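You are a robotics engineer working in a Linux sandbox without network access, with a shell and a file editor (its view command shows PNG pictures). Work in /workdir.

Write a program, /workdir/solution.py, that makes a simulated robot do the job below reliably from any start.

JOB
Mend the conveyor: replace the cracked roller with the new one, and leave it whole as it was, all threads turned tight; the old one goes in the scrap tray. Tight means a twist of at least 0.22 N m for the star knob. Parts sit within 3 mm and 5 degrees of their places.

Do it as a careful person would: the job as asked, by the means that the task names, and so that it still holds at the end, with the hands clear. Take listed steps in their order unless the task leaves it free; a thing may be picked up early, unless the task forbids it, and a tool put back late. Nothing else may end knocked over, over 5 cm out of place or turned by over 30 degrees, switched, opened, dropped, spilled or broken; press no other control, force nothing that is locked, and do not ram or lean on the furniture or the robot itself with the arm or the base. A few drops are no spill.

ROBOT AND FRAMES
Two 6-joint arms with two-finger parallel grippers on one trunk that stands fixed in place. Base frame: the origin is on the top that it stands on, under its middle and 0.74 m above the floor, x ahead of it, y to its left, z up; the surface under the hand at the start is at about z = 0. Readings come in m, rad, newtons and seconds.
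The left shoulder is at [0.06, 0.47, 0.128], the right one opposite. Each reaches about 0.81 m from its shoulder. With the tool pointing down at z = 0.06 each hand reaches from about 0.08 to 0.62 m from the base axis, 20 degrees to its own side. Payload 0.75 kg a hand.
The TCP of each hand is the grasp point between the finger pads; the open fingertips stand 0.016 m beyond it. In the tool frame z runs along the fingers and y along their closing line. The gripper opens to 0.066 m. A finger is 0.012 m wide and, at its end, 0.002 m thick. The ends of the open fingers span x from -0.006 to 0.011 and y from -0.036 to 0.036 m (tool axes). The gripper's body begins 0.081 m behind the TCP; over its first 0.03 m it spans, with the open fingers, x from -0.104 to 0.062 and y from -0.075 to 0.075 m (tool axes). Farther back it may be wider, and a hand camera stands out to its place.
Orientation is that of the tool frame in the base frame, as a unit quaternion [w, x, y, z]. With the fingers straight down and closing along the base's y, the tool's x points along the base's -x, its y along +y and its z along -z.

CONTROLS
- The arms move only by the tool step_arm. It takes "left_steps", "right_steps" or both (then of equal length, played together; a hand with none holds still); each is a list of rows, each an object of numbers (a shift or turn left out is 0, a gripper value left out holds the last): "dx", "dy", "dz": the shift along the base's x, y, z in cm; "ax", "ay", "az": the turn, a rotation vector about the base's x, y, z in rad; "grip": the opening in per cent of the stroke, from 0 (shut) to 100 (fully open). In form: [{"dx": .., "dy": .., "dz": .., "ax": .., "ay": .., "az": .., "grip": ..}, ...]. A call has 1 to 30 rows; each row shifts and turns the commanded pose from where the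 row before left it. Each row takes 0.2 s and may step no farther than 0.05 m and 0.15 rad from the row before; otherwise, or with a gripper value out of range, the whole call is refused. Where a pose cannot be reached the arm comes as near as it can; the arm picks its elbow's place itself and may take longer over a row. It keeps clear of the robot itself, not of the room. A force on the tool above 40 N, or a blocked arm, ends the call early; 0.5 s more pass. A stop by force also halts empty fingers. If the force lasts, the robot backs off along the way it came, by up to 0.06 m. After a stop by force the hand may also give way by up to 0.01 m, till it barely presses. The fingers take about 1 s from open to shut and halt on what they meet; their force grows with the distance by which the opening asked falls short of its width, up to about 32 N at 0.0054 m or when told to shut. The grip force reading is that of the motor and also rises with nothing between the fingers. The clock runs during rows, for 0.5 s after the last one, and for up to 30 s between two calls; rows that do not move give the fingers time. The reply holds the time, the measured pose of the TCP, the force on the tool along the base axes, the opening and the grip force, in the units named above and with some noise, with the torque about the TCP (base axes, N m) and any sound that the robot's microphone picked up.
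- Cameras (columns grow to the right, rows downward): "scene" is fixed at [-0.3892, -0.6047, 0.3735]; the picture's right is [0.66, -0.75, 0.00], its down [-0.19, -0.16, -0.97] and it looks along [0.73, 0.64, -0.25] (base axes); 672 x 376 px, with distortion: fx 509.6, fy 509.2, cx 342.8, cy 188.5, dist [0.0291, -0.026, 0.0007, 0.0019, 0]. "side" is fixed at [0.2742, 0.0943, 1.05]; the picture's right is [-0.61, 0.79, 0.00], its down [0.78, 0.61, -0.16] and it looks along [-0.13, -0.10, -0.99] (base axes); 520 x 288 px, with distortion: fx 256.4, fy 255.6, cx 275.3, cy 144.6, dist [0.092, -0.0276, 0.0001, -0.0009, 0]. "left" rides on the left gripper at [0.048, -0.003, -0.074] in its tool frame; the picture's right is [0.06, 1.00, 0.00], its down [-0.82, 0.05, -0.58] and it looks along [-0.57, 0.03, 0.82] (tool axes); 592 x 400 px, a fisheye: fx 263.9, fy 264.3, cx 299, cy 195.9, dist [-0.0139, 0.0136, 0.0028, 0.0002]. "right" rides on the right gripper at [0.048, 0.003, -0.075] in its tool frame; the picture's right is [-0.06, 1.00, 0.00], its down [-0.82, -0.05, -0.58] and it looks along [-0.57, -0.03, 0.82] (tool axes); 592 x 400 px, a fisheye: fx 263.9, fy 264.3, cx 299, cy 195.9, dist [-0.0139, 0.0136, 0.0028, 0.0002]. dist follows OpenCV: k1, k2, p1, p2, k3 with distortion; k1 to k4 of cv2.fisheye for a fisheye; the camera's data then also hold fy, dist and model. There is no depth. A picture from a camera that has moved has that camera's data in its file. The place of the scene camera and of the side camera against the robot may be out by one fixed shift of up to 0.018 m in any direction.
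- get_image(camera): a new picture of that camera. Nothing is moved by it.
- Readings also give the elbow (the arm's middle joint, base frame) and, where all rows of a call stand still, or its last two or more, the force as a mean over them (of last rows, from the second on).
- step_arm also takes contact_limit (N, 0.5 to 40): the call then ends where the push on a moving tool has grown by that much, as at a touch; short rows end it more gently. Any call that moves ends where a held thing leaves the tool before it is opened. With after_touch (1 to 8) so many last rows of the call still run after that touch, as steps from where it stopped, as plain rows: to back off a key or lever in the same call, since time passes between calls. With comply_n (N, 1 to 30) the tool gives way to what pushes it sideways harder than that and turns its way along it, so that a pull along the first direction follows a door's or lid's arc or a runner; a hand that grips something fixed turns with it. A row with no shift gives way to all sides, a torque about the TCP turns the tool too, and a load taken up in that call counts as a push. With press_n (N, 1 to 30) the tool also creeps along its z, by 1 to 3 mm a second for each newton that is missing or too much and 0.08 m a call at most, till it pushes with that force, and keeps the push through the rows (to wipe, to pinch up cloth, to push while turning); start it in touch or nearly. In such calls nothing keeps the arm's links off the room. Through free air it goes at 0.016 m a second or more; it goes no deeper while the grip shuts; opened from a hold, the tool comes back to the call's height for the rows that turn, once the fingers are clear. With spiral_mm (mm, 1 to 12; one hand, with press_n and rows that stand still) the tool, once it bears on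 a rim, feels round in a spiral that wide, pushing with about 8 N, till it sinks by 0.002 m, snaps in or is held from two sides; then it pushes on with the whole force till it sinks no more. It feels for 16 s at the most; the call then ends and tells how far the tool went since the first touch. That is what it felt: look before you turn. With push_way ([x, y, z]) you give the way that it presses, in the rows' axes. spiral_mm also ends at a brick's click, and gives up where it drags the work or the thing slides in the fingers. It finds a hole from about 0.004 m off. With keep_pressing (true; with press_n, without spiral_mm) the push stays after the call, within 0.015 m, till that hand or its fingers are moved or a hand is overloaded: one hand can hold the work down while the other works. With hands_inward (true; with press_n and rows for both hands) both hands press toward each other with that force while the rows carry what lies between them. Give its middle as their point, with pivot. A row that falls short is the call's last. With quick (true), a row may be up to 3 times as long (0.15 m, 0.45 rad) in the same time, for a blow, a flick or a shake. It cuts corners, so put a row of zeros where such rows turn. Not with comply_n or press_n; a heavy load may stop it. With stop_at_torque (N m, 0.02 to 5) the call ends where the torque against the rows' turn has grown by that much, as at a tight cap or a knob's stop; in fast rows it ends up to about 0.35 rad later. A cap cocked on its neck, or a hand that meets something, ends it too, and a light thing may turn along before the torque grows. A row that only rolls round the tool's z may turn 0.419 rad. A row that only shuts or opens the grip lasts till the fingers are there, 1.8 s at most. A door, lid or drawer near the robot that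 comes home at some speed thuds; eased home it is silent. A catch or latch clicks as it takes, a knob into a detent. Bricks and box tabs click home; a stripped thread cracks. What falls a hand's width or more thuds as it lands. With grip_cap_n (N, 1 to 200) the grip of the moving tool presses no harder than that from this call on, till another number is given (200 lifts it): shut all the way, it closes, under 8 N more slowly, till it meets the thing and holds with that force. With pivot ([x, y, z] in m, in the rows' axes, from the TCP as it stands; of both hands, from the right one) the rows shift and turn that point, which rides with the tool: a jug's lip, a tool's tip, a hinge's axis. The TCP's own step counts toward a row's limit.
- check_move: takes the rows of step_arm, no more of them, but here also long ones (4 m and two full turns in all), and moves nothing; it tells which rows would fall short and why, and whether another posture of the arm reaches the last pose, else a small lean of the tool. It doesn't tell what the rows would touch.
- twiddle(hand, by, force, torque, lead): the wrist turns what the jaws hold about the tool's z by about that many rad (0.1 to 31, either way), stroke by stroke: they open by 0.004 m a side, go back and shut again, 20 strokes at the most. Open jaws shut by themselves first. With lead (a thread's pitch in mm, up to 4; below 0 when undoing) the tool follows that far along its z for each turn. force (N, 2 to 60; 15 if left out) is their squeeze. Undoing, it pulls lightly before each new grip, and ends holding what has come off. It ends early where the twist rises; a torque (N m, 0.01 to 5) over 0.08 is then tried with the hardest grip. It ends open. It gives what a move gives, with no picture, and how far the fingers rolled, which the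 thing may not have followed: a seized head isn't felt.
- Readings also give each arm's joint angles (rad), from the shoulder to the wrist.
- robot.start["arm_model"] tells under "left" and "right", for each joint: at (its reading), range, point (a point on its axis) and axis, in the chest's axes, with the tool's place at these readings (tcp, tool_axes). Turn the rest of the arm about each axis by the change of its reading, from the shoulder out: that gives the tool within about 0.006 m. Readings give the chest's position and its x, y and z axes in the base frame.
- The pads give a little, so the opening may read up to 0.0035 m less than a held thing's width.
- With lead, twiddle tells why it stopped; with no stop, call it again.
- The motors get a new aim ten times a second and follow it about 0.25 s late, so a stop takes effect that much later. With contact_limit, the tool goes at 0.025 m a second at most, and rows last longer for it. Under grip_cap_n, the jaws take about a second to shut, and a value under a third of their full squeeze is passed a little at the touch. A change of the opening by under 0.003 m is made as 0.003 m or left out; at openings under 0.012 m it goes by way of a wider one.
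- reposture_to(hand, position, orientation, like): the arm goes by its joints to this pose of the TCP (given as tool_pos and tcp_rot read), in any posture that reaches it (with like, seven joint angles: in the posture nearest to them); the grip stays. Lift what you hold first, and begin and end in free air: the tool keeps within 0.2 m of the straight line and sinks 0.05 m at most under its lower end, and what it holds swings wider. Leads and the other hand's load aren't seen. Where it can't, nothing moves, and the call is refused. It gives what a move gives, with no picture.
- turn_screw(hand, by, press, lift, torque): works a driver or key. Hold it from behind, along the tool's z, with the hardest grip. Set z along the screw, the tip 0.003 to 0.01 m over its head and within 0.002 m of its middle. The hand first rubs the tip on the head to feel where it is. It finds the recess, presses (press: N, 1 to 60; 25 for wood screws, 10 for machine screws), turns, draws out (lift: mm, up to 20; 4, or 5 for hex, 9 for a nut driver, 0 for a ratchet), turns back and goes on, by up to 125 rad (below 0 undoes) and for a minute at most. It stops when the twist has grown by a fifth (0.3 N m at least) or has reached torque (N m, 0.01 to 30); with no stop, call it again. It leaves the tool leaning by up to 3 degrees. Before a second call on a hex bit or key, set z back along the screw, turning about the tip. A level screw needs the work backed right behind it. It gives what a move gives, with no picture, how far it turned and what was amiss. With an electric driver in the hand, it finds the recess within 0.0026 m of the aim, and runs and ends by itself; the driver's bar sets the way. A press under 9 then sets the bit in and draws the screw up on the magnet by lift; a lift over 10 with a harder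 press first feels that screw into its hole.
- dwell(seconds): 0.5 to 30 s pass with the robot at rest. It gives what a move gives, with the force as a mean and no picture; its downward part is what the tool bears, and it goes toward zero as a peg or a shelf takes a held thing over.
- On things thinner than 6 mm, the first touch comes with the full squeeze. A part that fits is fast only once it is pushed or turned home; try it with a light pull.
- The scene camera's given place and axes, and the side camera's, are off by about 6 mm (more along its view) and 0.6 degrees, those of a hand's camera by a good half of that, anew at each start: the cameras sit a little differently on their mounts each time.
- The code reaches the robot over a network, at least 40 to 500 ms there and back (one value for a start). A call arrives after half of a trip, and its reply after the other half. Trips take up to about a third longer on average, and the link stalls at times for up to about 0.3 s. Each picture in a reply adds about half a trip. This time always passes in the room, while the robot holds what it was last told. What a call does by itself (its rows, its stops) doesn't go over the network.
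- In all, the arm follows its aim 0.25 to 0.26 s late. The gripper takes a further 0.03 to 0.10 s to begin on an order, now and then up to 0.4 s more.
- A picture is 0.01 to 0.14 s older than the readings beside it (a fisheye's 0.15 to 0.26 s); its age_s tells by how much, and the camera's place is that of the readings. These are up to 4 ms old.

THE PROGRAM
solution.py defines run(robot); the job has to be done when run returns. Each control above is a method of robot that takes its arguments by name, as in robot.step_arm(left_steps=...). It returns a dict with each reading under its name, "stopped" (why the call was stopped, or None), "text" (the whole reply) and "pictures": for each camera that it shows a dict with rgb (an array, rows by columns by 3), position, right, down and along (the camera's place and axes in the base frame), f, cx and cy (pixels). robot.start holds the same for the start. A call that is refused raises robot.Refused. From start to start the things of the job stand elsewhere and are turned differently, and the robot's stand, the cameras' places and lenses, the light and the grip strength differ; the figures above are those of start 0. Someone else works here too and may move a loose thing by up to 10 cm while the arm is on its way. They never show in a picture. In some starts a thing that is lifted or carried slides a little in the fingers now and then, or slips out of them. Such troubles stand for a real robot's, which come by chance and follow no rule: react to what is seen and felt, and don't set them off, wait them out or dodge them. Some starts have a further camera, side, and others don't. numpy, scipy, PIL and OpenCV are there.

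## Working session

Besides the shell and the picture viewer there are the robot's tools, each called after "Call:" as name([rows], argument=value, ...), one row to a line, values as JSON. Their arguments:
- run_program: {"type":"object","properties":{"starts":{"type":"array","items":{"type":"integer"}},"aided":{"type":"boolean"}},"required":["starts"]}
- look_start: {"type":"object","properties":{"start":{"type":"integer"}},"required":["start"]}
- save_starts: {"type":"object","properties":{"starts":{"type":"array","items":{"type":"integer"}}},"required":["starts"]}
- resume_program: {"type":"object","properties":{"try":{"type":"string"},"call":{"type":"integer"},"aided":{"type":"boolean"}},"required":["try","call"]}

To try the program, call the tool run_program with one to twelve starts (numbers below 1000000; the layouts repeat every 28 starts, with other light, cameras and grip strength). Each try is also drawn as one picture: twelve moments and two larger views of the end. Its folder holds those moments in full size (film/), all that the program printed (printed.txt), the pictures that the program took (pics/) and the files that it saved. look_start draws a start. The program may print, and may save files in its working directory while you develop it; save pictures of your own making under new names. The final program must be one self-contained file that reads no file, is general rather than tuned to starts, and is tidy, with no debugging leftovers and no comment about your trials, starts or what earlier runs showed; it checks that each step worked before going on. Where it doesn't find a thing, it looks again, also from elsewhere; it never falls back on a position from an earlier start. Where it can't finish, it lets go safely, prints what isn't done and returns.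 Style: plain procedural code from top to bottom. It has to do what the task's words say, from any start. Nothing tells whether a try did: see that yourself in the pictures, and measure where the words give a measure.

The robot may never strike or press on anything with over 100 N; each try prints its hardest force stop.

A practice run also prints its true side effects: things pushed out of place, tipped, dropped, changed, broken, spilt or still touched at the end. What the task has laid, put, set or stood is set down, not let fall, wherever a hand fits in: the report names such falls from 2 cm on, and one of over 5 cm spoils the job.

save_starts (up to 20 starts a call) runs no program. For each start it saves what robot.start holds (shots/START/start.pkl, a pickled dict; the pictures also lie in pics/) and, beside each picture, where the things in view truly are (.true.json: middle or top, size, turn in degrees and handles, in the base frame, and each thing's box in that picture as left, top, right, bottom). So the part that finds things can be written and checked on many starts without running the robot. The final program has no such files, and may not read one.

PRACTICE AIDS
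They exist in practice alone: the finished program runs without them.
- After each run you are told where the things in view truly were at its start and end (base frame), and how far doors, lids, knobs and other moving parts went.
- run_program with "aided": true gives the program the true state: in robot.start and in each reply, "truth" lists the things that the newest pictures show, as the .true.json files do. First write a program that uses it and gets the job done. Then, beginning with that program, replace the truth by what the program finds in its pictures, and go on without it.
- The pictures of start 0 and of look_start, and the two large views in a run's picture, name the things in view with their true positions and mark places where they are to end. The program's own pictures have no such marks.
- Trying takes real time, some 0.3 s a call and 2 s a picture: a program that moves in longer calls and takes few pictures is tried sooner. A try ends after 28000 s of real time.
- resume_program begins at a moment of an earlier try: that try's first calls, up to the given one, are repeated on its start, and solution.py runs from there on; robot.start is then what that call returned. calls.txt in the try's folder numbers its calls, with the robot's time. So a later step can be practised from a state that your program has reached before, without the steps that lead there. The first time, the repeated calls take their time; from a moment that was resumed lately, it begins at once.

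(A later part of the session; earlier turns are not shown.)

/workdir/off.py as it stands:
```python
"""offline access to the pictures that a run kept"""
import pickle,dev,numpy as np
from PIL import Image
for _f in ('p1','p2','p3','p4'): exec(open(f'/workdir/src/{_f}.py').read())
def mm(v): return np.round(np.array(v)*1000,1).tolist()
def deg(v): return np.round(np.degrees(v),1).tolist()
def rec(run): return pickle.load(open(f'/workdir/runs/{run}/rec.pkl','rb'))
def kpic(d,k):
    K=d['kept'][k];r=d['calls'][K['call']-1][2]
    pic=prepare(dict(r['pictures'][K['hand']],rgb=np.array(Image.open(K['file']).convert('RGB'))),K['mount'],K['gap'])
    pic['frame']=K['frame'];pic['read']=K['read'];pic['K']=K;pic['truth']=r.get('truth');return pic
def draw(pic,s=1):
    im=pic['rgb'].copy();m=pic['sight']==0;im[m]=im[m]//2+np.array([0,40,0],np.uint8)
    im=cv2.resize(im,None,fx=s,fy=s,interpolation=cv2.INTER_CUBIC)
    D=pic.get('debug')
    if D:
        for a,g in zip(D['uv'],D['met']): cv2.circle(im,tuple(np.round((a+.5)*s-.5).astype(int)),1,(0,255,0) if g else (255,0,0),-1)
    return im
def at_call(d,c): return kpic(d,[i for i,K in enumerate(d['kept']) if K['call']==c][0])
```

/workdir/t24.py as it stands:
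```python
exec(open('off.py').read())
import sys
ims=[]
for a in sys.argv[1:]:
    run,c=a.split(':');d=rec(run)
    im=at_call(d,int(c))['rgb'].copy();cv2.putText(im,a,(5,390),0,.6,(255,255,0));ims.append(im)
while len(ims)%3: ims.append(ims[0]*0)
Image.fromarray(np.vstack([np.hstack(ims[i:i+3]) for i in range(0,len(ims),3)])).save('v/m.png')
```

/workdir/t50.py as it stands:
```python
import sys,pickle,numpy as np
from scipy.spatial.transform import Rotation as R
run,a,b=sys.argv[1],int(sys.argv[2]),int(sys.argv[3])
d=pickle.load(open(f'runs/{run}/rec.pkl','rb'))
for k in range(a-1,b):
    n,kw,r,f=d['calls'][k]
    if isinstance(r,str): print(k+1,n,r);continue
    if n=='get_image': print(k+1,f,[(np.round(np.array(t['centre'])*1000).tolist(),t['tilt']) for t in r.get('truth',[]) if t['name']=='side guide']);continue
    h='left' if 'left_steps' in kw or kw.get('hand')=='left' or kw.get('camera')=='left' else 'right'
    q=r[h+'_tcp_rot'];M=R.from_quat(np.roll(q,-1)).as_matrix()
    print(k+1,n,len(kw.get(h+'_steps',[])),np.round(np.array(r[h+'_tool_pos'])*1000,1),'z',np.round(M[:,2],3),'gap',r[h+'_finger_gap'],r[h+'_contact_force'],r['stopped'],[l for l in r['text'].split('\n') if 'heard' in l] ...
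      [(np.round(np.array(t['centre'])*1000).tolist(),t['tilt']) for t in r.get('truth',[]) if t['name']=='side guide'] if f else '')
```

```bash
cd /workdir; for s in 8 9 10 11 12 13; do echo == $s; grep -E "INJECT|FOUND|RECOVERED|TROUBLE|silhou|in seat|grasped|laid|drawn|place |PLACE|SHORT" runs/043_start$s/o.txt | awk '$1>100' | cut -c1-190; done
```

```text
== 8
122 252.5 laid far knob 3.4
132 270.2 grasped near guide 3.4 33.8
137 277.4 INJECT drop near guide leg 1 of 3 [-196.2, 88.0, 92.8] -90.5
137 277.4 TROUBLE injected
150 302.0 silhouette 2 0.88 [-192.1, 77.7, 10.0] tilt 0.0 pitch 0.0
150 302.0 FOUND near guide guide loose [-193.1, 78.1, 13.0] [([69.3, -0.8, 63.0], 0, None), ([-195.1, 76.7, 13.0], 0, None)]
150 302.0 RECOVERED near guide
157 319.9 grasped far guide 3.4 33.0
162 325.8 INJECT drop far guide leg 1 of 3 [17.2, 18.7, 91.3] 89.2
162 325.8 TROUBLE injected
168 334.9 in seat? far guide 0.82 [-0.8, 0.5, 1.3] [0.6, 0.3, 0.3]
168 334.9 FOUND far guide guide seated [69.2, 0.4, 64.2] [([69.3, -0.8, 63.0], 0, None), ([-195.1, 76.7, 13.0], 0, None)]
177 350.5 grasped far guide 3.4 33.2
189 366.9 laid far guide -0.5
191 370.0 RECOVERED far guide
205 385.9 grasped near guide 3.4 33.0
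210 393.0 INJECT drop near guide leg 1 of 3 [-57.2, -0.0, 93.3] -90.2
210 393.0 TROUBLE injected
216 402.1 in seat? near guide 0 [0.0, 0.0, 4.0] [0.0, 0.0, 0.0]
220 414.3 in seat? near guide 0 [0.0, 0.0, 4.0] [0.0, 0.0, 0.0]
223 422.1 in seat? near guide 0 [0.0, 0.0, 4.0] [0.0, 0.0, 0.0]
223 422.1 silhouette 3 0.68 [-122.0, 14.0, 19.0] tilt 5.8 pitch 1.1
223 422.1 FOUND near guide fallen guide loose [-119.8, 14.4, 13.0] [([-138.1, 82.0, 13.0], 0, None), ([-126.8, 15.1, 5.0], 133, None)]
236 475.1 drawn [-48.3, -12.9, 0.0] [-43.3, -11.8, -4.6] [-0.6 -0.1  2.4]
249 552.5 in seat? near guide 0 [0.0, 0.0, 4.0] [0.0, 0.0, 0.0]
256 570.4 in seat? near guide 0 [0.0, 0.0, 4.0] [0.0, 0.0, 0.0]
256 570.4 silhouette 2 0.9 [-179.9, 12.5, 17.5] tilt 139.2 pitch 7.9
264 641.3 in seat? near guide 0 [0.0, 0.0, 4.0] [0.0, 0.0, 0.0]
271 659.4 in seat? near guide 0 [0.0, 0.0, 4.0] [0.0, 0.0, 0.0]
271 659.4 silhouette 2 0.9 [-179.8, 13.4, 19.0] tilt 136.4 pitch 7.4
== 9
119 232.2 laid far knob 0.1
130 249.2 grasped near guide 3.2 33.0
135 254.9 INJECT drop near guide leg 1 of 3 [-116.6, -27.5, 97.4] -88.2
135 254.9 TROUBLE injected
141 263.4 in seat? near guide 0 [0.0, 0.0, 4.0] [0.0, 0.0, 0.0]
144 272.0 in seat? near guide 0 [0.0, 0.0, 4.0] [0.0, 0.0, 0.0]
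147 279.6 in seat? near guide 0 [0.0, 0.0, 4.0] [0.0, 0.0, 0.0]
147 279.6 silhouette 3 0.85 [-147.5, -11.0, 16.0] tilt 135.0 pitch -6.8
147 279.6 FOUND near guide tented guide loose [-145.6, -8.6, 13.0] [([76.3, -2.6, 63.0], 0, None), ([-137.8, -4.0, 3.0], 140, None)]
169 328.8 grasped near guide 27.4 33.0
170 330.5 place near guide [320.0, -496.0] 1.5 merit 8.5 40
181 348.8 laid near guide 1.2
183 351.7 TROUBLE the near guide had to be righted first
197 373.6 FOUND near guide guide loose [-8.8, -467.4, 13.0] [([76.3, -2.6, 63.0], 0, None), ([-11.4, -457.5, 13.0], 0, None)]
208 390.6 grasped near guide 3.2 33.0
219 407.8 laid near guide 4.2
221 411.1 RECOVERED near guide
233 429.8 grasped far guide 3.2 32.3
238 435.1 INJECT drop far guide leg 1 of 3 [14.3, -17.3, 98.0] 91.7
238 435.1 TROUBLE injected
244 443.9 in seat? far guide 0.38 [-12.5, 60.5, 6.7] [-0.9, -0.4, -10.5]
247 452.7 in seat? far guide 0 [0.0, 0.0, 4.0] [0.0, 0.0, 0.0]
251 464.7 in seat? far guide 0 [0.0, 0.0, 4.0] [0.0, 0.0, 0.0]
251 464.7 silhouette 3 0.92 [42.5, -23.9, 74.5] tilt 3.2 pitch -0.5
251 464.7 FOUND far guide leaning guide loose [42.5, -23.9, 74.5] [([47.7, -26.8, 74.0], 0, None), ([-11.7, -430.4, 13.0], 0, None)]
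266 501.2 grasped far guide 29.5 32.7
267 502.9 place far guide [148.0, -196.0] 121.5 merit -198.8 38
277 516.7 laid far guide 1.9
279 519.8 TROUBLE the far guide had to be righted first
290 536.5 silhouette 2 0.88 [-163.6, -118.9, 13.0] tilt 0.0 pitch 0.0
290 536.5 FOUND far guide guide loose [-161.6, -116.3, 13.0] [([-159.7, -116.5, 13.0], 0, None), ([-11.7, -430.4, 13.0], 0, None)]
290 536.5 RECOVERED far guide
302 566.7 grasped near guide 3.2 33.2
307 575.0 INJECT drop near guide leg 1 of 3 [-49.0, -96.4, 85.8] -66.9
307 575.0 TROUBLE injected
313 582.9 in seat? near guide 0 [0.0, 0.0, 4.0] [0.0, 0.0, 0.0]
316 591.8 in seat? near guide 0 [0.0, 0.0, 4.0] [0.0, 0.0, 0.0]
320 604.0 in seat? near guide 0 [0.0, 0.0, 4.0] [0.0, 0.0, 0.0]
320 604.0 silhouette 3 0.8 [-80.4, -189.7, 25.0] tilt 6.7 pitch 6.7
320 604.0 FOUND near guide guide loose [-73.5, -197.5, 13.0] [([-159.7, -116.5, 13.0], 0, None), ([-75.6, -190.7, 24.0], 3, None)]
350 698.5 grasped near guide 22.9 23.8
351 700.2 TROUBLE the near guide has left the fingers
365 724.9 FOUND near guide tented guide loose [-72.1, -203.5, 13.0] [([-161.7, -117.5, 13.0], 0, None), ([-82.8, -198.5, 23.0], 3, None)]
== 10
134 253.0 laid far knob -0.7
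145 270.7 grasped near guide 3.2 33.0
150 277.0 INJECT drop near guide leg 1 of 3 [-173.8, -81.4, 91.8] -89.9
150 277.0 TROUBLE injected
162 296.1 silhouette 2 0.91 [-146.7, -51.8, 13.0] tilt 1.2 pitch 1.1
162 296.1 FOUND near guide guide loose [-147.4, -53.4, 13.0] [([68.8, 0.4, 63.0], 0, None), ([-147.7, -50.8, 13.0], 0, None)]
173 318.3 grasped near guide 3.2 33.3
185 332.2 laid near guide 1.2
187 335.1 RECOVERED near guide
198 347.5 grasped far guide 3.2 32.6
203 354.4 INJECT drop far guide leg 1 of 3 [-140.2, -82.4, 92.2] 90.4
203 354.4 TROUBLE injected
216 374.4 silhouette 2 0.92 [-162.8, -61.0, 5.5] tilt 148.4 pitch -1.1
216 374.4 FOUND far guide tented guide loose [-164.4, -62.9, 13.0] [([-165.7, -59.7, 3.0], 140, None), ([-213.1, -98.3, 13.0], 0, None)]
242 428.1 grasped far guide 30.2 32.6
243 429.9 place far guide [340.0, -484.0] 0.5 merit 8.6 32
253 447.4 laid far guide 1.9
255 450.4 TROUBLE the far guide had to be righted first
269 472.8 FOUND far guide fallen guide loose [56.2, -462.9, 13.0] [([52.9, -464.5, 15.0], 90, None), ([-220.1, -99.2, 15.0], 90, None)]
281 492.4 grasped far guide 3.7 33.1
282 494.0 place far guide [356.0, -496.0] 150.5 merit 13.5 47
293 508.3 laid far guide -1.4
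296 512.8 TROUBLE the far guide had to be righted first
310 535.5 FOUND far guide guide loose [64.5, -444.1, 13.0] [([64.0, -445.6, 13.0], 0, None), ([-220.1, -99.2, 15.0], 90, None)]
310 535.5 RECOVERED far guide
348 600.6 grasped near guide 3.7 33.2
349 602.2 place near guide [68.0, -152.0] -29.5 merit 8.8 53
360 619.5 laid near guide -1.3
363 623.7 TROUBLE the near guide had to be righted first
375 642.5 silhouette 2 0.9 [-197.1, -68.3, 13.0] tilt 1.4 pitch 0.0
387 679.3 grasped near guide 3.2 33.2
392 687.1 INJECT drop near guide leg 1 of 3 [-118.4, -31.6, 96.4] -134.2
392 687.1 TROUBLE injected
398 694.4 in seat? near guide 0 [0.0, 0.0, 4.0] [0.0, 0.0, 0.0]
401 702.1 in seat? near guide 0 [0.0, 0.0, 4.0] [0.0, 0.0, 0.0]
404 710.1 silhouette 2 0.89 [-178.3, -6.9, 13.0] tilt 0.0 pitch 0.0
404 710.1 FOUND near guide guide loose [-179.0, -6.1, 13.0] [([64.0, -445.6, 13.0], 0, None), ([-180.3, -3.5, 13.0], 0, None)]
415 746.2 grasped near guide 3.2 33.3
427 762.9 laid near guide -0.0
429 765.8 RECOVERED near guide
== 11
127 263.3 laid far knob -1.1
139 282.2 grasped near guide 3.2 32.4
146 294.7 INJECT drop near guide leg 2 of 4 [-124.5, -178.6, 93.6] -88.7
146 294.7 TROUBLE injected
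195 480.3 FOUND near guide fallen guide loose [-97.8, -22.4, 13.0] [([76.3, -2.0, 63.0], 0, None), ([-53.9, -9.0, 73.0], 51, None)]
204 547.8 in seat? near guide 0.5 [-17.5, -1.9, 15.4] [-0.2, 0.4, 177.7]
207 557.0 in seat? near guide 0.62 [4.9, 0.4, 4.2] [0.2, -0.1, -1.8]
210 565.0 in seat? near guide 0.55 [3.9, -0.2, 2.0] [-0.0, -0.1, -1.5]
210 565.0 silhouette 3 0.96 [-59.9, -8.9, 70.0] tilt 34.1 pitch 0.6
224 601.6 grasped near guide 35.6 31.8
225 603.5 place near guide [-100.0, -224.0] -88.7 merit -19.1 20
234 623.9 laid near guide 26.3
236 627.3 TROUBLE the near guide had to be righted first
248 652.2 FOUND near guide fallen guide loose [-232.6, -221.1, 13.0] [([76.3, -2.0, 63.0], 0, None), ([-214.7, -210.3, 13.0], 0, None)]
== 12
117 238.2 laid far knob 1.4
127 254.0 grasped near guide 3.2 33.4
132 259.6 INJECT drop near guide leg 1 of 3 [-102.5, -4.1, 94.8] -90.4
132 259.6 TROUBLE injected
138 268.1 in seat? near guide 0.26 [4.6, -0.4, 16.4] [0.1, 0.2, -1.9]
141 277.0 in seat? near guide 0 [0.0, 0.0, 4.0] [0.0, 0.0, 0.0]
144 284.6 in seat? near guide 0.51 [8.8, 1.2, 19.3] [0.1, 0.3, -2.2]
144 284.6 silhouette 3 0.88 [-48.5, 41.5, 74.5] tilt 124.4 pitch 1.7
144 284.6 FOUND near guide leaning guide loose [-48.5, 41.5, 74.5] [([74.1, 8.1, 63.0], 0, None), ([-36.9, 17.5, 76.0], 90, None)]
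158 317.1 grasped near guide 25.6 33.3
159 318.9 place near guide [324.0, -488.0] -30.3 merit -32.2 54
171 337.5 laid near guide -2.7
173 340.6 TROUBLE the near guide had to be righted first
185 360.8 FOUND near guide fallen guide loose [-30.3, -345.1, 13.0] [([74.1, 8.1, 63.0], 0, None), ([-33.9, -359.4, 15.0], 90, None)]
206 412.4 grasped near guide 3.8 33.1
207 413.9 place near guide [64.0, -212.0] -60.3 merit 16.9 56
216 428.1 laid near guide 8.3
219 432.6 TROUBLE the near guide had to be righted first
231 451.4 silhouette 2 0.9 [-251.4, -86.1, 13.0] tilt 2.5 pitch -2.0
231 451.4 FOUND near guide guide loose [-248.7, -88.6, 13.0] [([74.1, 8.1, 63.0], 0, None), ([-243.4, -77.5, 13.0], 0, None)]
231 451.4 RECOVERED near guide
240 474.2 grasped far guide 3.2 32.4
245 479.6 INJECT drop far guide leg 1 of 3 [14.7, -20.0, 90.6] 89.9
245 479.6 TROUBLE injected
251 488.1 in seat? far guide 0.57 [-3.8, 1.1, 4.3] [0.4, 0.0, 0.4]
254 496.9 in seat? far guide 0.74 [14.6, -0.1, 26.1] [-3.3, -0.4, -179.7]
258 508.3 in seat? far guide 0.7 [-1.3, -0.0, 27.3] [-0.1, -1.8, 0.5]
258 508.3 silhouette 3 0.95 [63.7, 0.1, 68.5] tilt 38.4 pitch 0.0
258 508.3 FOUND far guide leaning guide loose [63.7, 0.1, 68.5] [([67.1, 8.1, 70.0], 38, None), ([-243.4, -77.5, 13.0], 0, None)]
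272 545.0 grasped far guide 37.1 32.6
273 546.7 place far guide [368.0, -552.0] 149.7 merit 9.5 50
285 564.6 laid far guide -5.5
287 567.7 TROUBLE the far guide had to be righted first
299 587.7 FOUND far guide guide loose [73.3, -393.9, 13.0] [([59.3, -402.9, 13.0], 0, None), ([-243.4, -77.5, 13.0], 0, None)]
299 587.7 RECOVERED far guide
== 13
126 241.5 laid far knob -0.6
137 257.8 grasped near guide 3.2 31.4
142 263.3 INJECT drop near guide leg 1 of 3 [-85.0, -31.9, 98.3] -90.2
142 263.3 TROUBLE injected
148 271.9 in seat? near guide 0.96 [-0.5, -0.1, -0.8] [-0.1, -1.2, 0.2]
148 271.9 FOUND near guide guide seated [-70.7, -0.1, 62.0] [([65.2, -1.1, 63.0], 0, None), ([-74.8, -2.1, 63.0], 0, None)]
155 282.2 grasped near guide 3.4 32.1
167 297.4 laid near guide -1.7
169 300.3 RECOVERED near guide
181 314.6 grasped far guide 3.2 31.6
186 320.9 INJECT drop far guide leg 1 of 3 [-94.9, -82.4, 96.3] 89.7
186 320.9 TROUBLE injected
199 341.0 silhouette 2 0.94 [-59.5, -66.0, 71.5] tilt 35.9 pitch -2.3
199 341.0 FOUND far guide leaning guide loose [-59.5, -66.0, 71.5] [([-63.4, -66.0, 71.0], 39, None), ([-211.7, -152.1, 13.0], 0, None)]
215 370.5 grasped far guide 36.7 32.5
216 372.3 place far guide [324.0, -476.0] 179.6 merit -31.4 30
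226 387.4 laid far guide 2.9
228 390.3 TROUBLE the far guide had to be righted first
240 409.3 FOUND far guide fallen guide loose [48.2, -428.5, 13.0] [([46.3, -429.2, 15.0], 90, None), ([-211.7, -152.1, 13.0], 0, None)]
251 453.1 grasped far guide 3.7 32.5
252 454.9 place far guide [340.0, -428.0] -0.4 merit 13.3 46
263 470.2 laid far guide -0.8
266 474.9 TROUBLE the far guide had to be righted first
280 497.7 FOUND far guide guide loose [62.8, -458.5, 13.0] [([61.5, -457.1, 13.0], 0, None), ([-211.7, -152.1, 13.0], 0, None)]
291 519.0 grasped far guide 3.2 32.2
295 523.4 TROUBLE the far guide has left the fingers
308 543.7 FOUND far guide guide loose [65.0, -464.1, 13.0] [([62.5, -461.1, 13.0], 0, None), ([-211.7, -152.1, 13.0], 0, None)]
319 561.1 grasped far guide 3.2 31.7
331 574.4 laid far guide 2.1
333 577.4 RECOVERED far guide
346 592.6 grasped near guide 3.2 32.0
351 599.3 INJECT drop near guide leg 1 of 3 [-56.6, -0.8, 92.4] -90.7
351 599.3 TROUBLE injected
358 608.9 in seat? near guide 0 [0.0, 0.0, 4.0] [0.0, 0.0, 0.0]
361 617.4 in seat? near guide 0.22 [-8.5, 0.1, 15.5] [-0.0, 0.3, -0.6]
364 626.0 in seat? near guide 0 [0.0, 0.0, 4.0] [0.0, 0.0, 0.0]
364 626.0 silhouette 3 0.92 [-101.6, -32.3, 13.0] tilt 0.6 pitch -0.6
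364 626.0 FOUND near guide guide loose [-101.2, -31.3, 13.0] [([57.2, -422.2, 13.0], 0, None), ([-105.6, -34.3, 13.0], 0, None)]
377 674.5 drawn [-43.3, -25.0, 0.0] [-42.9, -27.3, 0.8] [-0.2  0.4  3.3]
391 690.8 grasped near guide 3.4 31.6
403 705.0 laid near guide 0.2
405 708.1 RECOVERED near guide
```

```bash
cd /workdir && for s in 8 9; do echo == $s; awk -v a=$([ $s = 8 ] && echo 223 || echo 320) '$1>=a' runs/043_start$s/o.txt | grep -v "lower\|travel\|settle\|choose" | awk '!/ spot / || $0 ~ /merit (1\.|0\.[7-9])/' | cut -c1-170; done
```

```text
== 8
223 422.1 locate left 217 0.9 [-0.7, -1.3, 3.4] [-1.1, 1.0, 2.6] at [-56.5, -1.9, 169.9] roll 1.0
223 422.1 in seat? near guide 0 [0.0, 0.0, 4.0] [0.0, 0.0, 0.0]
223 422.1 silhouette 3 0.68 [-122.0, 14.0, 19.0] tilt 5.8 pitch 1.1
223 422.1 spot near guide fallen guide 0 0.46 0.93 merit 1.14 [173.9, 95.7, 4.7] -92.8
223 422.1 spot near guide fallen guide 0 0.36 0.81 merit 0.97 [173.9, 95.6, 4.7] -92.8
223 422.1 spot near guide guide 0 0.34 0.83 merit 0.95 [172.0, 97.3, 7.6] -92.8
223 422.1 spot near guide guide 0 0.33 0.73 merit 0.87 [171.2, 88.3, 3.8] -93.1
223 422.1 spot near guide fallen guide 0 0.32 0.77 merit 0.9 [175.2, 98.1, 5.5] -93.1
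223 422.1 spot near guide fallen guide 0 0.31 0.78 merit 0.92 [173.8, 91.6, 5.2] -93.2
223 422.1 spot near guide leaning guide 0 0.31 0.76 merit 0.87 [176.0, 99.7, 31.7] -91.9
223 422.1 spot near guide tented guide 0 0.31 0.98 merit 1.12 [167.9, 99.4, 4.3] -93.3
223 422.1 spot near guide guide 0 0.31 0.73 merit 0.85 [173.2, 97.4, 5.6] -93.1
223 422.1 spot near guide fallen guide 0 0.28 0.81 merit 0.93 [173.9, 95.6, 4.7] -92.8
223 422.1 FOUND near guide fallen guide loose [-119.8, 14.4, 13.0] [([-138.1, 82.0, 13.0], 0, None), ([-126.8, 15.1, 5.0], 133, None)]
226 455.3 locate left 148 0.91 [-1.7, -1.3, 3.3] [-1.5, 1.0, 2.6] at [-128.3, 17.4, 118.8] roll 0.3
226 455.3 look near guide 0.56 [-0.5, -1.5, 0.0] [-0.3, -0.0, -0.3] True
235 474.2 STOP  [4.4 6.1 6.7] -0.01
236 475.1 drawn [-48.3, -12.9, 0.0] [-43.3, -11.8, -4.6] [-0.6 -0.1  2.4]
242 482.7 locate left 111 0.94 [-2.5, -1.0, 4.0] [-1.6, 1.2, 2.7] at [-176.9, 0.4, 120.1] roll 0.2
242 482.7 look near guide 0.12 [-19.2, 65.8, 0.0] [0.0, -0.3, 163.2] True
242 482.7 spot near guide tented guide 0 0.66 0.7 merit 1.01 [113.5, 86.1, -3.1] -110.0
242 482.7 spot near guide tented guide 0 0.64 0.62 merit 0.8 [117.0, 107.4, 24.3] -110.0
242 482.7 spot near guide tented guide 0 0.44 0.75 merit 0.83 [123.9, 126.6, 24.2] -110.1
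245 515.7 look near guide 0.45 [-1.8, -1.1, 0.0] [-0.5, 0.2, -0.5] False
245 515.7 spot near guide guide 0 0.53 0.47 merit 0.72 [105.7, 63.3, -3.0] -110.7
249 552.5 locate left 280 0.86 [-0.4, -0.2, 3.7] [-1.1, 1.0, 2.7] at [-165.6, 7.6, 166.5] roll -1.4
249 552.5 in seat? near guide 0 [0.0, 0.0, 4.0] [0.0, 0.0, 0.0]
256 570.4 locate left 170 0.88 [-1.7, -1.1, 4.1] [-1.0, 1.2, 2.7] at [-169.2, 2.8, 168.5] roll 0.7
256 570.4 in seat? near guide 0 [0.0, 0.0, 4.0] [0.0, 0.0, 0.0]
256 570.4 silhouette 2 0.9 [-179.9, 12.5, 17.5] tilt 139.2 pitch 7.9
256 570.4 spot near guide tented guide 0 0.79 0.78 merit 1.07 [114.9, 99.2, 17.8] -109.9
256 570.4 spot near guide guide 0 0.78 0.63 merit 0.78 [125.1, 143.6, 41.4] -110.0
256 570.4 spot near guide leaning guide 0 0.76 0.58 merit 0.72 [112.0, 107.7, 43.9] -110.1
256 570.4 spot near guide tented guide 0 0.73 0.63 merit 0.77 [125.3, 120.1, 36.4] -109.6
256 570.4 spot near guide fallen guide 0 0.7 0.59 merit 0.94 [124.8, 145.4, 0.1] -110.0
256 570.4 spot near guide tented guide 0 0.67 0.67 merit 0.9 [115.8, 102.1, 18.5] -110.0
256 570.4 spot near guide leaning guide 0 0.64 0.53 merit 0.81 [118.0, 83.8, 20.8] -110.0
256 570.4 spot near guide tented guide 0 0.64 0.71 merit 0.85 [113.9, 86.6, 30.3] -109.8
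256 570.4 spot near guide guide 0 0.63 0.72 merit 0.8 [118.9, 126.0, 40.0] -109.8
256 570.4 spot near guide tented guide 0 0.59 0.74 merit 0.86 [99.3, 46.1, 30.2] -109.8
256 570.4 spot near guide tented guide 0 0.57 0.77 merit 0.95 [125.7, 129.4, 18.3] -110.0
256 570.4 spot near guide fallen guide 0 0.54 0.71 merit 0.95 [132.1, 165.0, -3.7] -110.0
256 570.4 spot near guide fallen guide 0 0.53 0.49 merit 0.75 [111.2, 108.1, 0.8] -110.0
256 570.4 spot near guide tented guide 0 0.51 0.73 merit 0.81 [128.7, 127.7, 30.1] -109.8
256 570.4 spot near guide fallen guide 0 0.37 0.83 merit 0.98 [132.6, 166.3, -5.1] -110.0
259 603.5 look near guide 0.42 [-1.2, -8.4, 0.1] [-1.7, 0.4, 0.3] False
259 603.5 spot near guide tented guide 0 0.62 0.42 merit 0.71 [109.0, 81.6, -2.7] -110.3
259 603.5 spot near guide guide 0 0.53 0.46 merit 0.71 [107.2, 65.7, -2.0] -110.3
259 603.5 spot near guide tented guide 0 0.44 0.65 merit 0.85 [125.9, 178.8, 5.0] -110.3
264 641.3 locate left 270 0.85 [0.3, -0.4, 3.9] [-1.2, 1.2, 2.8] at [-164.7, 18.8, 165.7] roll -1.4
264 641.3 in seat? near guide 0 [0.0, 0.0, 4.0] [0.0, 0.0, 0.0]
271 659.4 locate left 188 0.9 [-1.5, -0.8, 4.0] [-1.1, 1.3, 2.5] at [-167.6, 18.2, 168.8] roll 0.7
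271 659.4 in seat? near guide 0 [0.0, 0.0, 4.0] [0.0, 0.0, 0.0]
271 659.4 silhouette 2 0.9 [-179.8, 13.4, 19.0] tilt 136.4 pitch 7.4
271 659.4 spot near guide tented guide 0 0.79 0.79 merit 1.11 [115.1, 98.0, 14.2] -109.7
271 659.4 spot near guide tented guide 0 0.78 0.66 merit 0.83 [123.6, 116.6, 35.9] -109.7
271 659.4 spot near guide guide 0 0.78 0.6 merit 0.81 [122.5, 136.0, 34.2] -110.0
271 659.4 spot near guide leaning guide 0 0.77 0.58 merit 0.74 [112.4, 109.5, 42.0] -110.2
271 659.4 spot near guide fallen guide 0 0.7 0.57 merit 0.92 [125.2, 145.3, 0.1] -110.1
271 659.4 spot near guide leaning guide 0 0.69 0.53 merit 0.81 [115.7, 94.7, 49.0] -109.7
271 659.4 spot near guide leaning guide 0 0.67 0.48 merit 0.7 [100.4, 61.1, 24.8] -109.7
271 659.4 spot near guide tented guide 0 0.66 0.67 merit 0.9 [115.1, 99.3, 16.7] -109.9
271 659.4 spot near guide tented guide 0 0.65 0.49 merit 0.8 [114.0, 87.4, -3.1] -110.1
271 659.4 spot near guide guide 0 0.64 0.68 merit 0.79 [118.8, 126.1, 36.7] -110.0
271 659.4 spot near guide tented guide 0 0.61 0.69 merit 0.83 [118.1, 98.6, 28.2] -109.8
271 659.4 spot near guide tented guide 0 0.57 0.74 merit 0.93 [126.0, 129.8, 17.5] -110.0
271 659.4 spot near guide tented guide 0 0.57 0.76 merit 0.85 [126.3, 125.5, 33.3] -109.4
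271 659.4 spot near guide tented guide 0 0.56 0.79 merit 0.91 [103.5, 58.0, 28.0] -109.8
271 659.4 spot near guide leaning guide 0 0.55 0.55 merit 0.75 [115.4, 97.6, 42.7] -108.4
271 659.4 spot near guide fallen guide 0 0.55 0.67 merit 0.91 [132.9, 165.7, -4.7] -110.1
== 9
320 604.0 locate right 97 0.88 [-2.2, -2.5, 2.2] [-1.4, 1.0, 0.5] at [-0.2, -146.4, 167.2] roll 2.9
320 604.0 in seat? near guide 0 [0.0, 0.0, 4.0] [0.0, 0.0, 0.0]
320 604.0 silhouette 3 0.8 [-80.4, -189.7, 25.0] tilt 6.7 pitch 6.7
320 604.0 spot near guide fallen guide 0 0.29 0.76 merit 0.85 [237.7, -238.0, -7.3] -41.2
320 604.0 spot near guide fallen guide 0 0.27 0.75 merit 0.83 [251.6, -285.6, 10.0] 137.5
320 604.0 spot near guide guide 0 0.27 0.9 merit 0.98 [264.3, -259.5, 9.3] -44.3
320 604.0 spot near guide fallen guide 0 0.26 0.64 merit 0.72 [205.4, -210.6, -6.4] -40.7
320 604.0 spot near guide guide 0 0.24 0.69 merit 0.75 [249.2, -246.4, 9.5] -41.7
320 604.0 spot near guide guide 0 0.23 0.89 merit 0.95 [239.6, -234.2, 10.9] -44.3
320 604.0 spot near guide guide 0 0.23 0.81 merit 0.87 [300.7, -295.2, 9.3] -44.6
320 604.0 spot near guide leaning guide 0 0.22 0.85 merit 0.89 [266.2, -245.4, 31.5] -40.7
320 604.0 spot near guide guide 0 0.21 0.64 merit 0.72 [310.7, -304.2, 5.1] -42.9
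320 604.0 spot near guide guide 0 0.21 0.88 merit 0.91 [213.0, -207.0, 12.3] -44.4
320 604.0 spot near guide guide 0 0.21 0.72 merit 0.79 [207.1, -212.6, 5.6] -40.4
320 604.0 spot near guide leaning guide 0 0.2 0.82 merit 0.74 [245.9, -219.0, 40.6] -43.3
320 604.0 spot near guide leaning guide 0 0.19 0.88 merit 0.92 [290.8, -277.4, 20.4] -42.2
320 604.0 spot near guide leaning guide 0 0.18 0.62 merit 0.71 [270.2, -260.3, 27.4] -37.9
320 604.0 spot near guide leaning guide 0 0.17 0.7 merit 0.73 [207.6, -204.1, 16.2] -43.6
320 604.0 FOUND near guide guide loose [-73.5, -197.5, 13.0] [([-159.7, -116.5, 13.0], 0, None), ([-75.6, -190.7, 24.0], 3, None)]
324 643.0 look near guide 0.69 [-15.9, -16.5, -0.0] [0.6, 0.2, -177.8] False
324 643.0   hole [-0.0, -1.86]
327 647.6 look near guide 0.42 [16.4, 18.1, -0.0] [0.6, 0.3, 179.2] False
327 647.6 spot near guide fallen guide 0 0.52 0.93 merit 1.04 [239.3, -272.4, 27.4] 138.2
327 647.6 spot near guide guide 0 0.49 0.83 merit 0.91 [249.8, -277.6, 28.0] 138.2
327 647.6 spot near guide fallen guide 0 0.48 0.86 merit 0.97 [209.2, -245.1, 25.5] 137.9
327 647.6 spot near guide guide 0 0.45 0.7 merit 0.77 [248.9, -276.7, 27.6] 138.2
327 647.6 spot near guide fallen guide 0 0.42 0.91 merit 0.97 [268.6, -298.6, 27.8] 138.2
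327 647.6 spot near guide leaning guide 0 0.41 0.81 merit 0.89 [247.6, -276.8, 33.5] 137.3
327 647.6 spot near guide tented guide 0 0.4 0.95 merit 1.08 [250.8, -274.7, -11.3] 138.3
327 647.6 spot near guide guide 0 0.39 0.58 merit 0.71 [250.1, -244.7, 12.1] -41.8
327 647.6 spot near guide fallen guide 0 0.38 0.82 merit 0.88 [225.4, -259.8, 25.9] 138.0
327 647.6 spot near guide tented guide 0 0.37 1.0 merit 1.11 [222.2, -249.2, -12.1] 138.4
327 647.6 spot near guide guide 0 0.36 0.77 merit 0.78 [281.9, -306.3, 28.7] 138.3
327 647.6 spot near guide leaning guide 0 0.36 0.8 merit 0.95 [220.4, -250.6, 25.0] 136.6
327 647.6 spot near guide leaning guide 0 0.33 0.79 merit 0.82 [276.0, -303.0, 37.6] 137.1
327 647.6 spot near guide tented guide 0 0.33 0.86 merit 0.96 [234.3, -260.3, -10.5] 138.5
327 647.6 spot near guide leaning guide 0 0.33 0.6 merit 0.72 [208.9, -204.7, 25.3] -42.9
327 647.6 spot near guide tented guide 0 0.3 0.87 merit 0.95 [280.4, -301.2, -12.0] 138.1
331 673.2 look near guide 1.0 [-8.0, -7.4, 0.0] [-0.1, -0.1, -2.6] False
336 677.4 look near guide 0.73 [-0.4, -0.5, 0.0] [0.0, 0.0, 0.4] False
350 698.5 grasped near guide 22.9 23.8
351 700.2 TROUBLE the near guide has left the fingers
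365 724.9 spot near guide fallen guide 0 0.63 0.82 merit 1.0 [213.2, -262.7, 24.2] 134.3
365 724.9 spot near guide fallen guide 0 0.57 0.9 merit 1.04 [240.9, -291.2, 25.0] 134.4
365 724.9 spot near guide guide 0 0.56 0.84 merit 0.88 [211.8, -262.4, 47.7] 134.2
365 724.9 spot near guide fallen guide 0 0.54 0.86 merit 0.98 [255.9, -303.9, 26.4] 134.2
365 724.9 spot near guide fallen guide 0 0.5 0.81 merit 0.94 [223.9, -273.4, 23.1] 134.4
365 724.9 spot near guide fallen guide 0 0.49 0.8 merit 0.9 [226.1, -273.4, 26.7] 134.2
365 724.9 spot near guide guide 0 0.49 0.84 merit 0.84 [241.2, -293.0, 49.3] 134.4
365 724.9 spot near guide fallen guide 0 0.48 0.86 merit 0.96 [242.6, -289.5, 24.1] 134.2
365 724.9 spot near guide guide 0 0.48 0.75 merit 0.77 [212.1, -256.8, 37.6] 133.8
365 724.9 spot near guide leaning guide 0 0.47 0.75 merit 0.74 [210.9, -262.7, 50.9] 134.7
365 724.9 spot near guide guide 0 0.47 0.74 merit 0.73 [211.7, -262.2, 47.4] 134.1
365 724.9 spot near guide tented guide 0 0.46 0.82 merit 1.02 [230.9, -267.2, -3.8] 134.6
365 724.9 spot near guide fallen guide 0 0.46 0.88 merit 0.98 [226.3, -270.4, 22.7] 133.3
365 724.9 spot near guide fallen guide 0 0.44 0.76 merit 0.9 [266.1, -279.7, -14.3] -46.7
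365 724.9 spot near guide leaning guide 0 0.43 0.74 merit 0.72 [239.0, -290.8, 49.2] 134.3
365 724.9 spot near guide guide 0 0.43 0.85 merit 0.83 [239.7, -285.9, 39.9] 134.0
365 724.9 spot near guide tented guide 0 0.41 0.92 merit 1.09 [247.5, -283.9, -4.5] 134.5
365 724.9 spot near guide leaning guide 0 0.4 0.8 merit 0.96 [216.7, -258.8, 29.0] 131.3
365 724.9 spot near guide tented guide 0 0.39 0.93 merit 1.03 [217.1, -253.8, -14.6] 134.6
365 724.9 spot near guide guide 0 0.37 0.82 merit 0.81 [211.6, -264.7, -29.0] 133.4
365 724.9 spot near guide leaning guide 0 0.37 0.65 merit 0.81 [189.6, -229.4, 23.4] 132.0
365 724.9 spot near guide tented guide 0 0.37 0.82 merit 0.98 [230.9, -267.3, -3.7] 134.6
365 724.9 spot near guide guide 0 0.36 0.84 merit 0.85 [240.0, -294.5, -27.3] 133.4
365 724.9 spot near guide leaning guide 0 0.36 0.79 merit 0.91 [240.1, -285.3, 37.0] 131.8
365 724.9 spot near guide tented guide 0 0.36 0.84 merit 0.92 [215.5, -252.4, -13.4] 134.6
365 724.9 spot near guide tented guide 0 0.34 0.94 merit 1.01 [246.7, -283.5, -16.5] 134.4
365 724.9 spot near guide leaning guide 0 0.33 0.63 merit 0.75 [228.2, -272.9, 40.5] 134.8
365 724.9 spot near guide tented guide 0 0.31 0.81 merit 0.94 [231.0, -267.4, -3.7] 134.7
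365 724.9 FOUND near guide tented guide loose [-72.1, -203.5, 13.0] [([-161.7, -117.5, 13.0], 0, None), ([-82.8, -198.5, 23.0], 3, None)]
```

```bash
cd /workdir && awk '$1>=146' runs/043_start11/o.txt | grep -v "travel\|settle" | awk '!/ spot / || $0 ~ /merit (1\.|0\.[7-9])/' | cut -c1-170
```

```text
146 294.7 INJECT drop near guide leg 2 of 4 [-124.5, -178.6, 93.6] -88.7
146 294.7 TROUBLE injected
149 299.4 choose 4 of 9 cost 0.007 room 110.3 stretch 365.5 lean [0.0, 0.0]
152 303.9 choose 4 of 9 cost 0.009 room 102.6 stretch 365.5 lean [0.0, 0.0]
155 309.7 choose 4 of 9 cost 0.009 room 121.0 stretch 365.5 lean [0.0, 0.0]
178 434.5 choose 4 of 9 cost 0.003 room 117.6 stretch 365.5 lean [0.0, 0.0]
181 438.6 choose 4 of 9 cost 0.009 room 107.4 stretch 365.5 lean [0.0, 0.0]
184 444.4 locate right 103 0.79 [-3.1, -9.3, -2.0] [-1.7, 1.7, -0.3] at [-123.4, -179.3, 169.0] roll -1.2
184 444.4 choose 6 of 9 cost 0.163 room 98.7 stretch 332.4 lean [0.0, 0.0]
195 480.3 spot near guide fallen guide 0 0.34 0.89 merit 0.97 [89.4, -44.7, -12.7] -91.0
195 480.3 spot near guide fallen guide 0 0.33 0.77 merit 0.85 [89.4, -44.7, -12.7] -91.0
195 480.3 spot near guide guide 0 0.22 0.8 merit 0.89 [84.2, -16.2, -2.4] -91.0
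195 480.3 spot near guide guide 0 0.19 0.83 merit 0.91 [84.4, -38.5, -1.2] -91.0
195 480.3 spot near guide tented guide 0 0.17 0.71 merit 0.71 [81.8, -44.3, -14.4] -90.9
195 480.3 spot near guide tented guide 0 0.17 0.82 merit 0.76 [84.4, -43.2, -9.1] -91.1
195 480.3 FOUND near guide fallen guide loose [-97.8, -22.4, 13.0] [([76.3, -2.0, 63.0], 0, None), ([-53.9, -9.0, 73.0], 51, None)]
195 480.3 choose 1 of 2 cost 0.38 room -8.2 stretch 442.5 lean [0.0, 0.0]
199 518.0 locate right 197 0.67 [-2.7, -9.0, -1.0] [-1.8, 1.5, -0.3] at [-110.6, -21.5, 119.6] roll 0.0
199 518.0 look near guide 0 [0.0, 0.0, 0.0] [0.0, 0.0, 0.0] True
199 518.0 choose 4 of 9 cost 0.006 room 51.5 stretch 493.0 lean [0.0, 0.0]
204 547.8 locate right 85 0.94 [-2.7, -8.0, -1.8] [-1.6, 1.6, -0.3] at [-83.7, -21.8, 170.0] roll 1.5
204 547.8 in seat? near guide 0.5 [-17.5, -1.9, 15.4] [-0.2, 0.4, 177.7]
204 547.8 choose 4 of 9 cost 0.008 room 53.6 stretch 493.0 lean [0.0, 0.0]
207 557.0 locate right 115 0.99 [-2.7, -6.8, -2.4] [-1.8, 1.7, -0.3] at [-84.5, -22.0, 170.1] roll -0.6
207 557.0 in seat? near guide 0.62 [4.9, 0.4, 4.2] [0.2, -0.1, -1.8]
207 557.0 choose 4 of 9 cost 0.008 room 41.6 stretch 491.6 lean [0.0, 0.0]
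210 565.0 locate right 96 0.99 [-2.7, -8.7, -1.2] [-2.0, 1.7, -0.2] at [-84.6, -25.6, 170.9] roll -2.7
210 565.0 in seat? near guide 0.55 [3.9, -0.2, 2.0] [-0.0, -0.1, -1.5]
210 565.0 silhouette 3 0.96 [-59.9, -8.9, 70.0] tilt 34.1 pitch 0.6
211 582.1 choose 0 of 88 cost 0.03 room 6.4 stretch 419.2 lean [0.0, 0.6]
214 588.5 locate right 259 0.84 [-3.2, -6.4, -0.0] [-1.8, 1.7, -0.5] at [-61.9, -58.8, 147.4] roll -0.1
214 588.5 choose 0 of 88 cost 0.019 room 6.4 stretch 417.6 lean [0.0, 0.6]
216 592.2   lower 25.8 [-0.6, 1.1, 27.3] [-0.8 -3.9 -0.5]
217 593.5   lower 21.8 [-0.9, -0.1, 22.2] [-0.6  1.3  1.4]
218 594.6   lower 17.8 [0.4, -0.1, 17.4] [-0.9 -0.9  0. ]
219 595.7   lower 13.8 [0.4, -0.8, 15.4] [0.4 0.4 1.4]
220 597.0   lower 9.8 [-0.2, 1.1, 11.5] [-0.4  0.7  3.1]
221 598.3   lower 5.8 [-0.4, 0.1, 7.1] [0.  0.6 2. ]
222 599.4   lower 1.8 [-0.5, 0.0, 1.4] [1.3 0.6 1.5]
223 600.5   lower -2.2 [-0.5, 0.2, -2.1] [-0.4  0.6  1.5]
224 601.6 grasped near guide 35.6 31.8
225 603.5 place near guide [-100.0, -224.0] -88.7 merit -19.1 20
225 603.5 aim 0 of 1 cost 0.034 room 3.6
231 618.6 held near guide 0 0 [-0.0, -0.0, 0.0] [0.0, -0.0, -0.0]  is [-49.9, 13.0, 17.6]
233 622.8   lower 22.1 [-0.5, 4.2, 27.2] [-0.1  1.8 14.7]
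234 623.9   lower 18.1 [-2.0, 7.4, 26.3] [-2.9  3.4 11.5]
234 623.9 laid near guide 26.3
236 627.3 TROUBLE the near guide had to be righted first
238 630.5 choose 4 of 9 cost 0.006 room 111.0 stretch 387.8 lean [0.0, 0.0]
242 640.5 choose 4 of 9 cost 0.008 room 98.2 stretch 387.8 lean [0.0, 0.0]
245 646.4 choose 4 of 9 cost 0.008 room 111.0 stretch 387.8 lean [0.0, 0.0]
248 652.2 spot near guide fallen guide 0 0.77 0.85 merit 1.1 [-44.7, -219.9, 23.2] -102.2
248 652.2 spot near guide guide 0 0.73 0.82 merit 1.14 [-60.4, -231.4, -7.3] 77.9
248 652.2 spot near guide fallen guide 0 0.66 0.85 merit 1.04 [-44.7, -219.9, 23.3] -102.2
248 652.2 spot near guide fallen guide 0 0.65 1.0 merit 1.17 [-41.0, -249.1, 26.8] -102.3
248 652.2 spot near guide leaning guide 0 0.64 0.72 merit 1.01 [-66.8, -223.3, 14.0] 78.3
248 652.2 spot near guide fallen guide 0 0.63 0.95 merit 1.11 [-28.0, -189.5, 27.2] -102.3
248 652.2 spot near guide guide 0 0.62 0.71 merit 0.98 [-60.8, -229.7, -5.5] 77.7
248 652.2 spot near guide leaning guide 0 0.61 0.52 merit 0.76 [-76.7, -264.5, 16.6] 77.8
248 652.2 spot near guide guide 0 0.61 0.85 merit 1.01 [-31.0, -218.5, -23.0] -102.2
248 652.2 spot near guide tented guide 0 0.59 0.77 merit 0.83 [-45.5, -244.8, -47.1] 77.8
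248 652.2 spot near guide fallen guide 0 0.59 0.85 merit 1.01 [-40.8, -202.3, 23.1] -102.2
248 652.2 spot near guide guide 0 0.59 0.82 merit 0.95 [-23.8, -185.4, -25.1] -102.2
248 652.2 spot near guide guide 0 0.57 0.73 merit 0.98 [-54.8, -204.2, -6.6] 77.8
248 652.2 spot near guide fallen guide 0 0.57 0.86 merit 0.96 [-35.4, -209.3, 30.1] -102.2
248 652.2 spot near guide fallen guide 0 0.53 0.98 merit 1.06 [-35.3, -208.8, 30.2] -102.2
248 652.2 spot near guide tented guide 0 0.53 0.72 merit 0.75 [-19.6, -262.3, -57.1] -102.1
248 652.2 spot near guide leaning guide 0 0.52 0.81 merit 1.01 [-33.5, -228.1, -1.3] -102.4
248 652.2 spot near guide guide 0 0.51 0.94 merit 1.02 [-37.5, -251.5, -29.0] -102.2
248 652.2 spot near guide leaning guide 0 0.49 0.73 merit 0.95 [-24.6, -185.8, 14.4] -102.4
248 652.2 spot near guide guide 0 0.49 0.93 merit 0.99 [-28.5, -209.8, -29.0] -102.1
248 652.2 spot near guide leaning guide 0 0.48 0.62 merit 0.78 [-63.0, -192.7, 21.2] 77.5
248 652.2 spot near guide fallen guide 0 0.48 0.76 merit 0.82 [-40.0, -230.8, 30.2] -102.2
248 652.2 spot near guide guide 0 0.44 0.79 merit 0.85 [-41.2, -265.3, -24.3] -102.3
248 652.2 spot near guide tented guide 0 0.44 0.72 merit 0.71 [-20.5, -261.2, -54.9] -102.0
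248 652.2 spot near guide leaning guide 0 0.43 0.85 merit 1.05 [-36.4, -235.7, 2.5] -102.1
248 652.2 spot near guide leaning guide 0 0.41 0.8 merit 0.96 [-41.1, -263.3, -1.0] -102.3
248 652.2 spot near guide tented guide 0 0.4 0.58 merit 0.76 [-32.6, -241.0, -3.3] -102.1
248 652.2 FOUND near guide fallen guide loose [-232.6, -221.1, 13.0] [([76.3, -2.0, 63.0], 0, None), ([-214.7, -210.3, 13.0], 0, None)]
248 652.2 choose 0 of 2 cost 0.005 room 28.0 stretch 280.4 lean [0.0, 0.0]
```

```bash
cd /workdir && grep -E "place |laid" runs/043_start11/o.txt | cut -c1-150; python3 t50.py 043_start11 224 238 | cut -c1-200; python3 t24.py 043_start11:231 043_start11:238 043_start11:242 043_start11:248
```

```text
19 27.4 place far guide [24.0, -192.0] 91.3 merit 22.5 7
19 27.4 place near guide [-32.0, -200.0] -88.7 merit 23.2 7
19 27.4 place near knob [-116.0, -188.0] 1.3 merit 22.4 1
19 27.4 place far knob [256.0, -316.0] 1.3 merit 19.8 1
73 154.7 laid near knob 1.3
127 263.3 laid far knob -1.1
225 603.5 place near guide [-100.0, -224.0] -88.7 merit -19.1 20
234 623.9 laid near guide 26.3
224 step_arm 1 [116.4 -73.8  72.5] z [ 0.031  0.037 -0.999] gap 0.0356 [0.2, 1.9, 3.6] None [] 
225 step_arm 6 [116.8 -75.5  90.1] z [ 0.03   0.027 -0.999] gap 0.0356 [0.1, 0.1, -4.6] None [] 
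226 reposture_to 0 [117.1 -74.9  91.1] z [ 0.032  0.027 -0.999] gap 0.0356 [-0.7, 0.1, -0.2] None [] 
227 step_arm 4 [118.1 -76.  131.3] z [ 0.031  0.014 -0.999] gap 0.0356 [0.1, 0.2, -3.6] None [] 
228 step_arm 7 [ 141.2 -211.5  136. ] z [ 0.034  0.037 -0.999] gap 0.0354 [0.3, 4.5, -0.8] None [] 
229 step_arm 25 [-108.9 -166.9  136.2] z [ 0.026  0.041 -0.999] gap 0.0352 [2.2, -3.3, -2.2] None [] 
230 step_arm 4 [-110.6 -169.3   71.3] z [ 0.027  0.046 -0.999] gap 0.0352 [-0.1, -0.7, -0.6] None [] 
231 {'right': '/workdir/runs/043_start11/pics/270_right.png'} [([250.0, -20.0, 63.0], 0), ([-102.0, -230.0, 67.0], 52)]
232 step_arm 6 [-112.7 -159.4   44.1] z [ 0.012  0.067 -0.998] gap 0.0226 [-1.9, 3.8, 15.6] None [] 
233 step_arm 3 [-111.4 -163.9   45.2] z [ 0.023  0.047 -0.999] gap 0.0226 [-0.1, 1.8, 14.7] None [] 
234 step_arm 2 [-113.  -160.7   44.2] z [ 0.017  0.064 -0.998] gap 0.0226 [-2.9, 3.4, 11.5] None [] 
235 step_arm 2 [-111.1 -159.9   44.4] z [ 0.02   0.061 -0.998] gap 0.0536 [1.0, -1.5, -1.3] None [] 
236 step_arm 6 [-110.2 -159.9   90.4] z [ 0.025  0.063 -0.998] gap 0.0536 [-0.4, -0.2, -3.1] None [] 
237 step_arm 2 [-110.4 -159.7   90.7] z [ 0.025  0.063 -0.998] gap 0.0656 [0.4, -0.5, -1.5] None [] 
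238 step_arm 6 [-109.  -163.2  141.2] z [ 0.022  0.06  -0.998] gap 0.0656 [0.4, 0.5, -2.4] None [] Traceback (most recent call last):
  File "/workdir/t24.py", line 6, in <module>
    im=at_call(d,int(c))['rgb'].copy();cv2.putText(im,a,(5,390),0,.6,(255,255,0));ims.append(im)
       ~~~~~~~^^^^^^^^^^
  File "<string>", line 19, in at_call
IndexError: list index out of range
```

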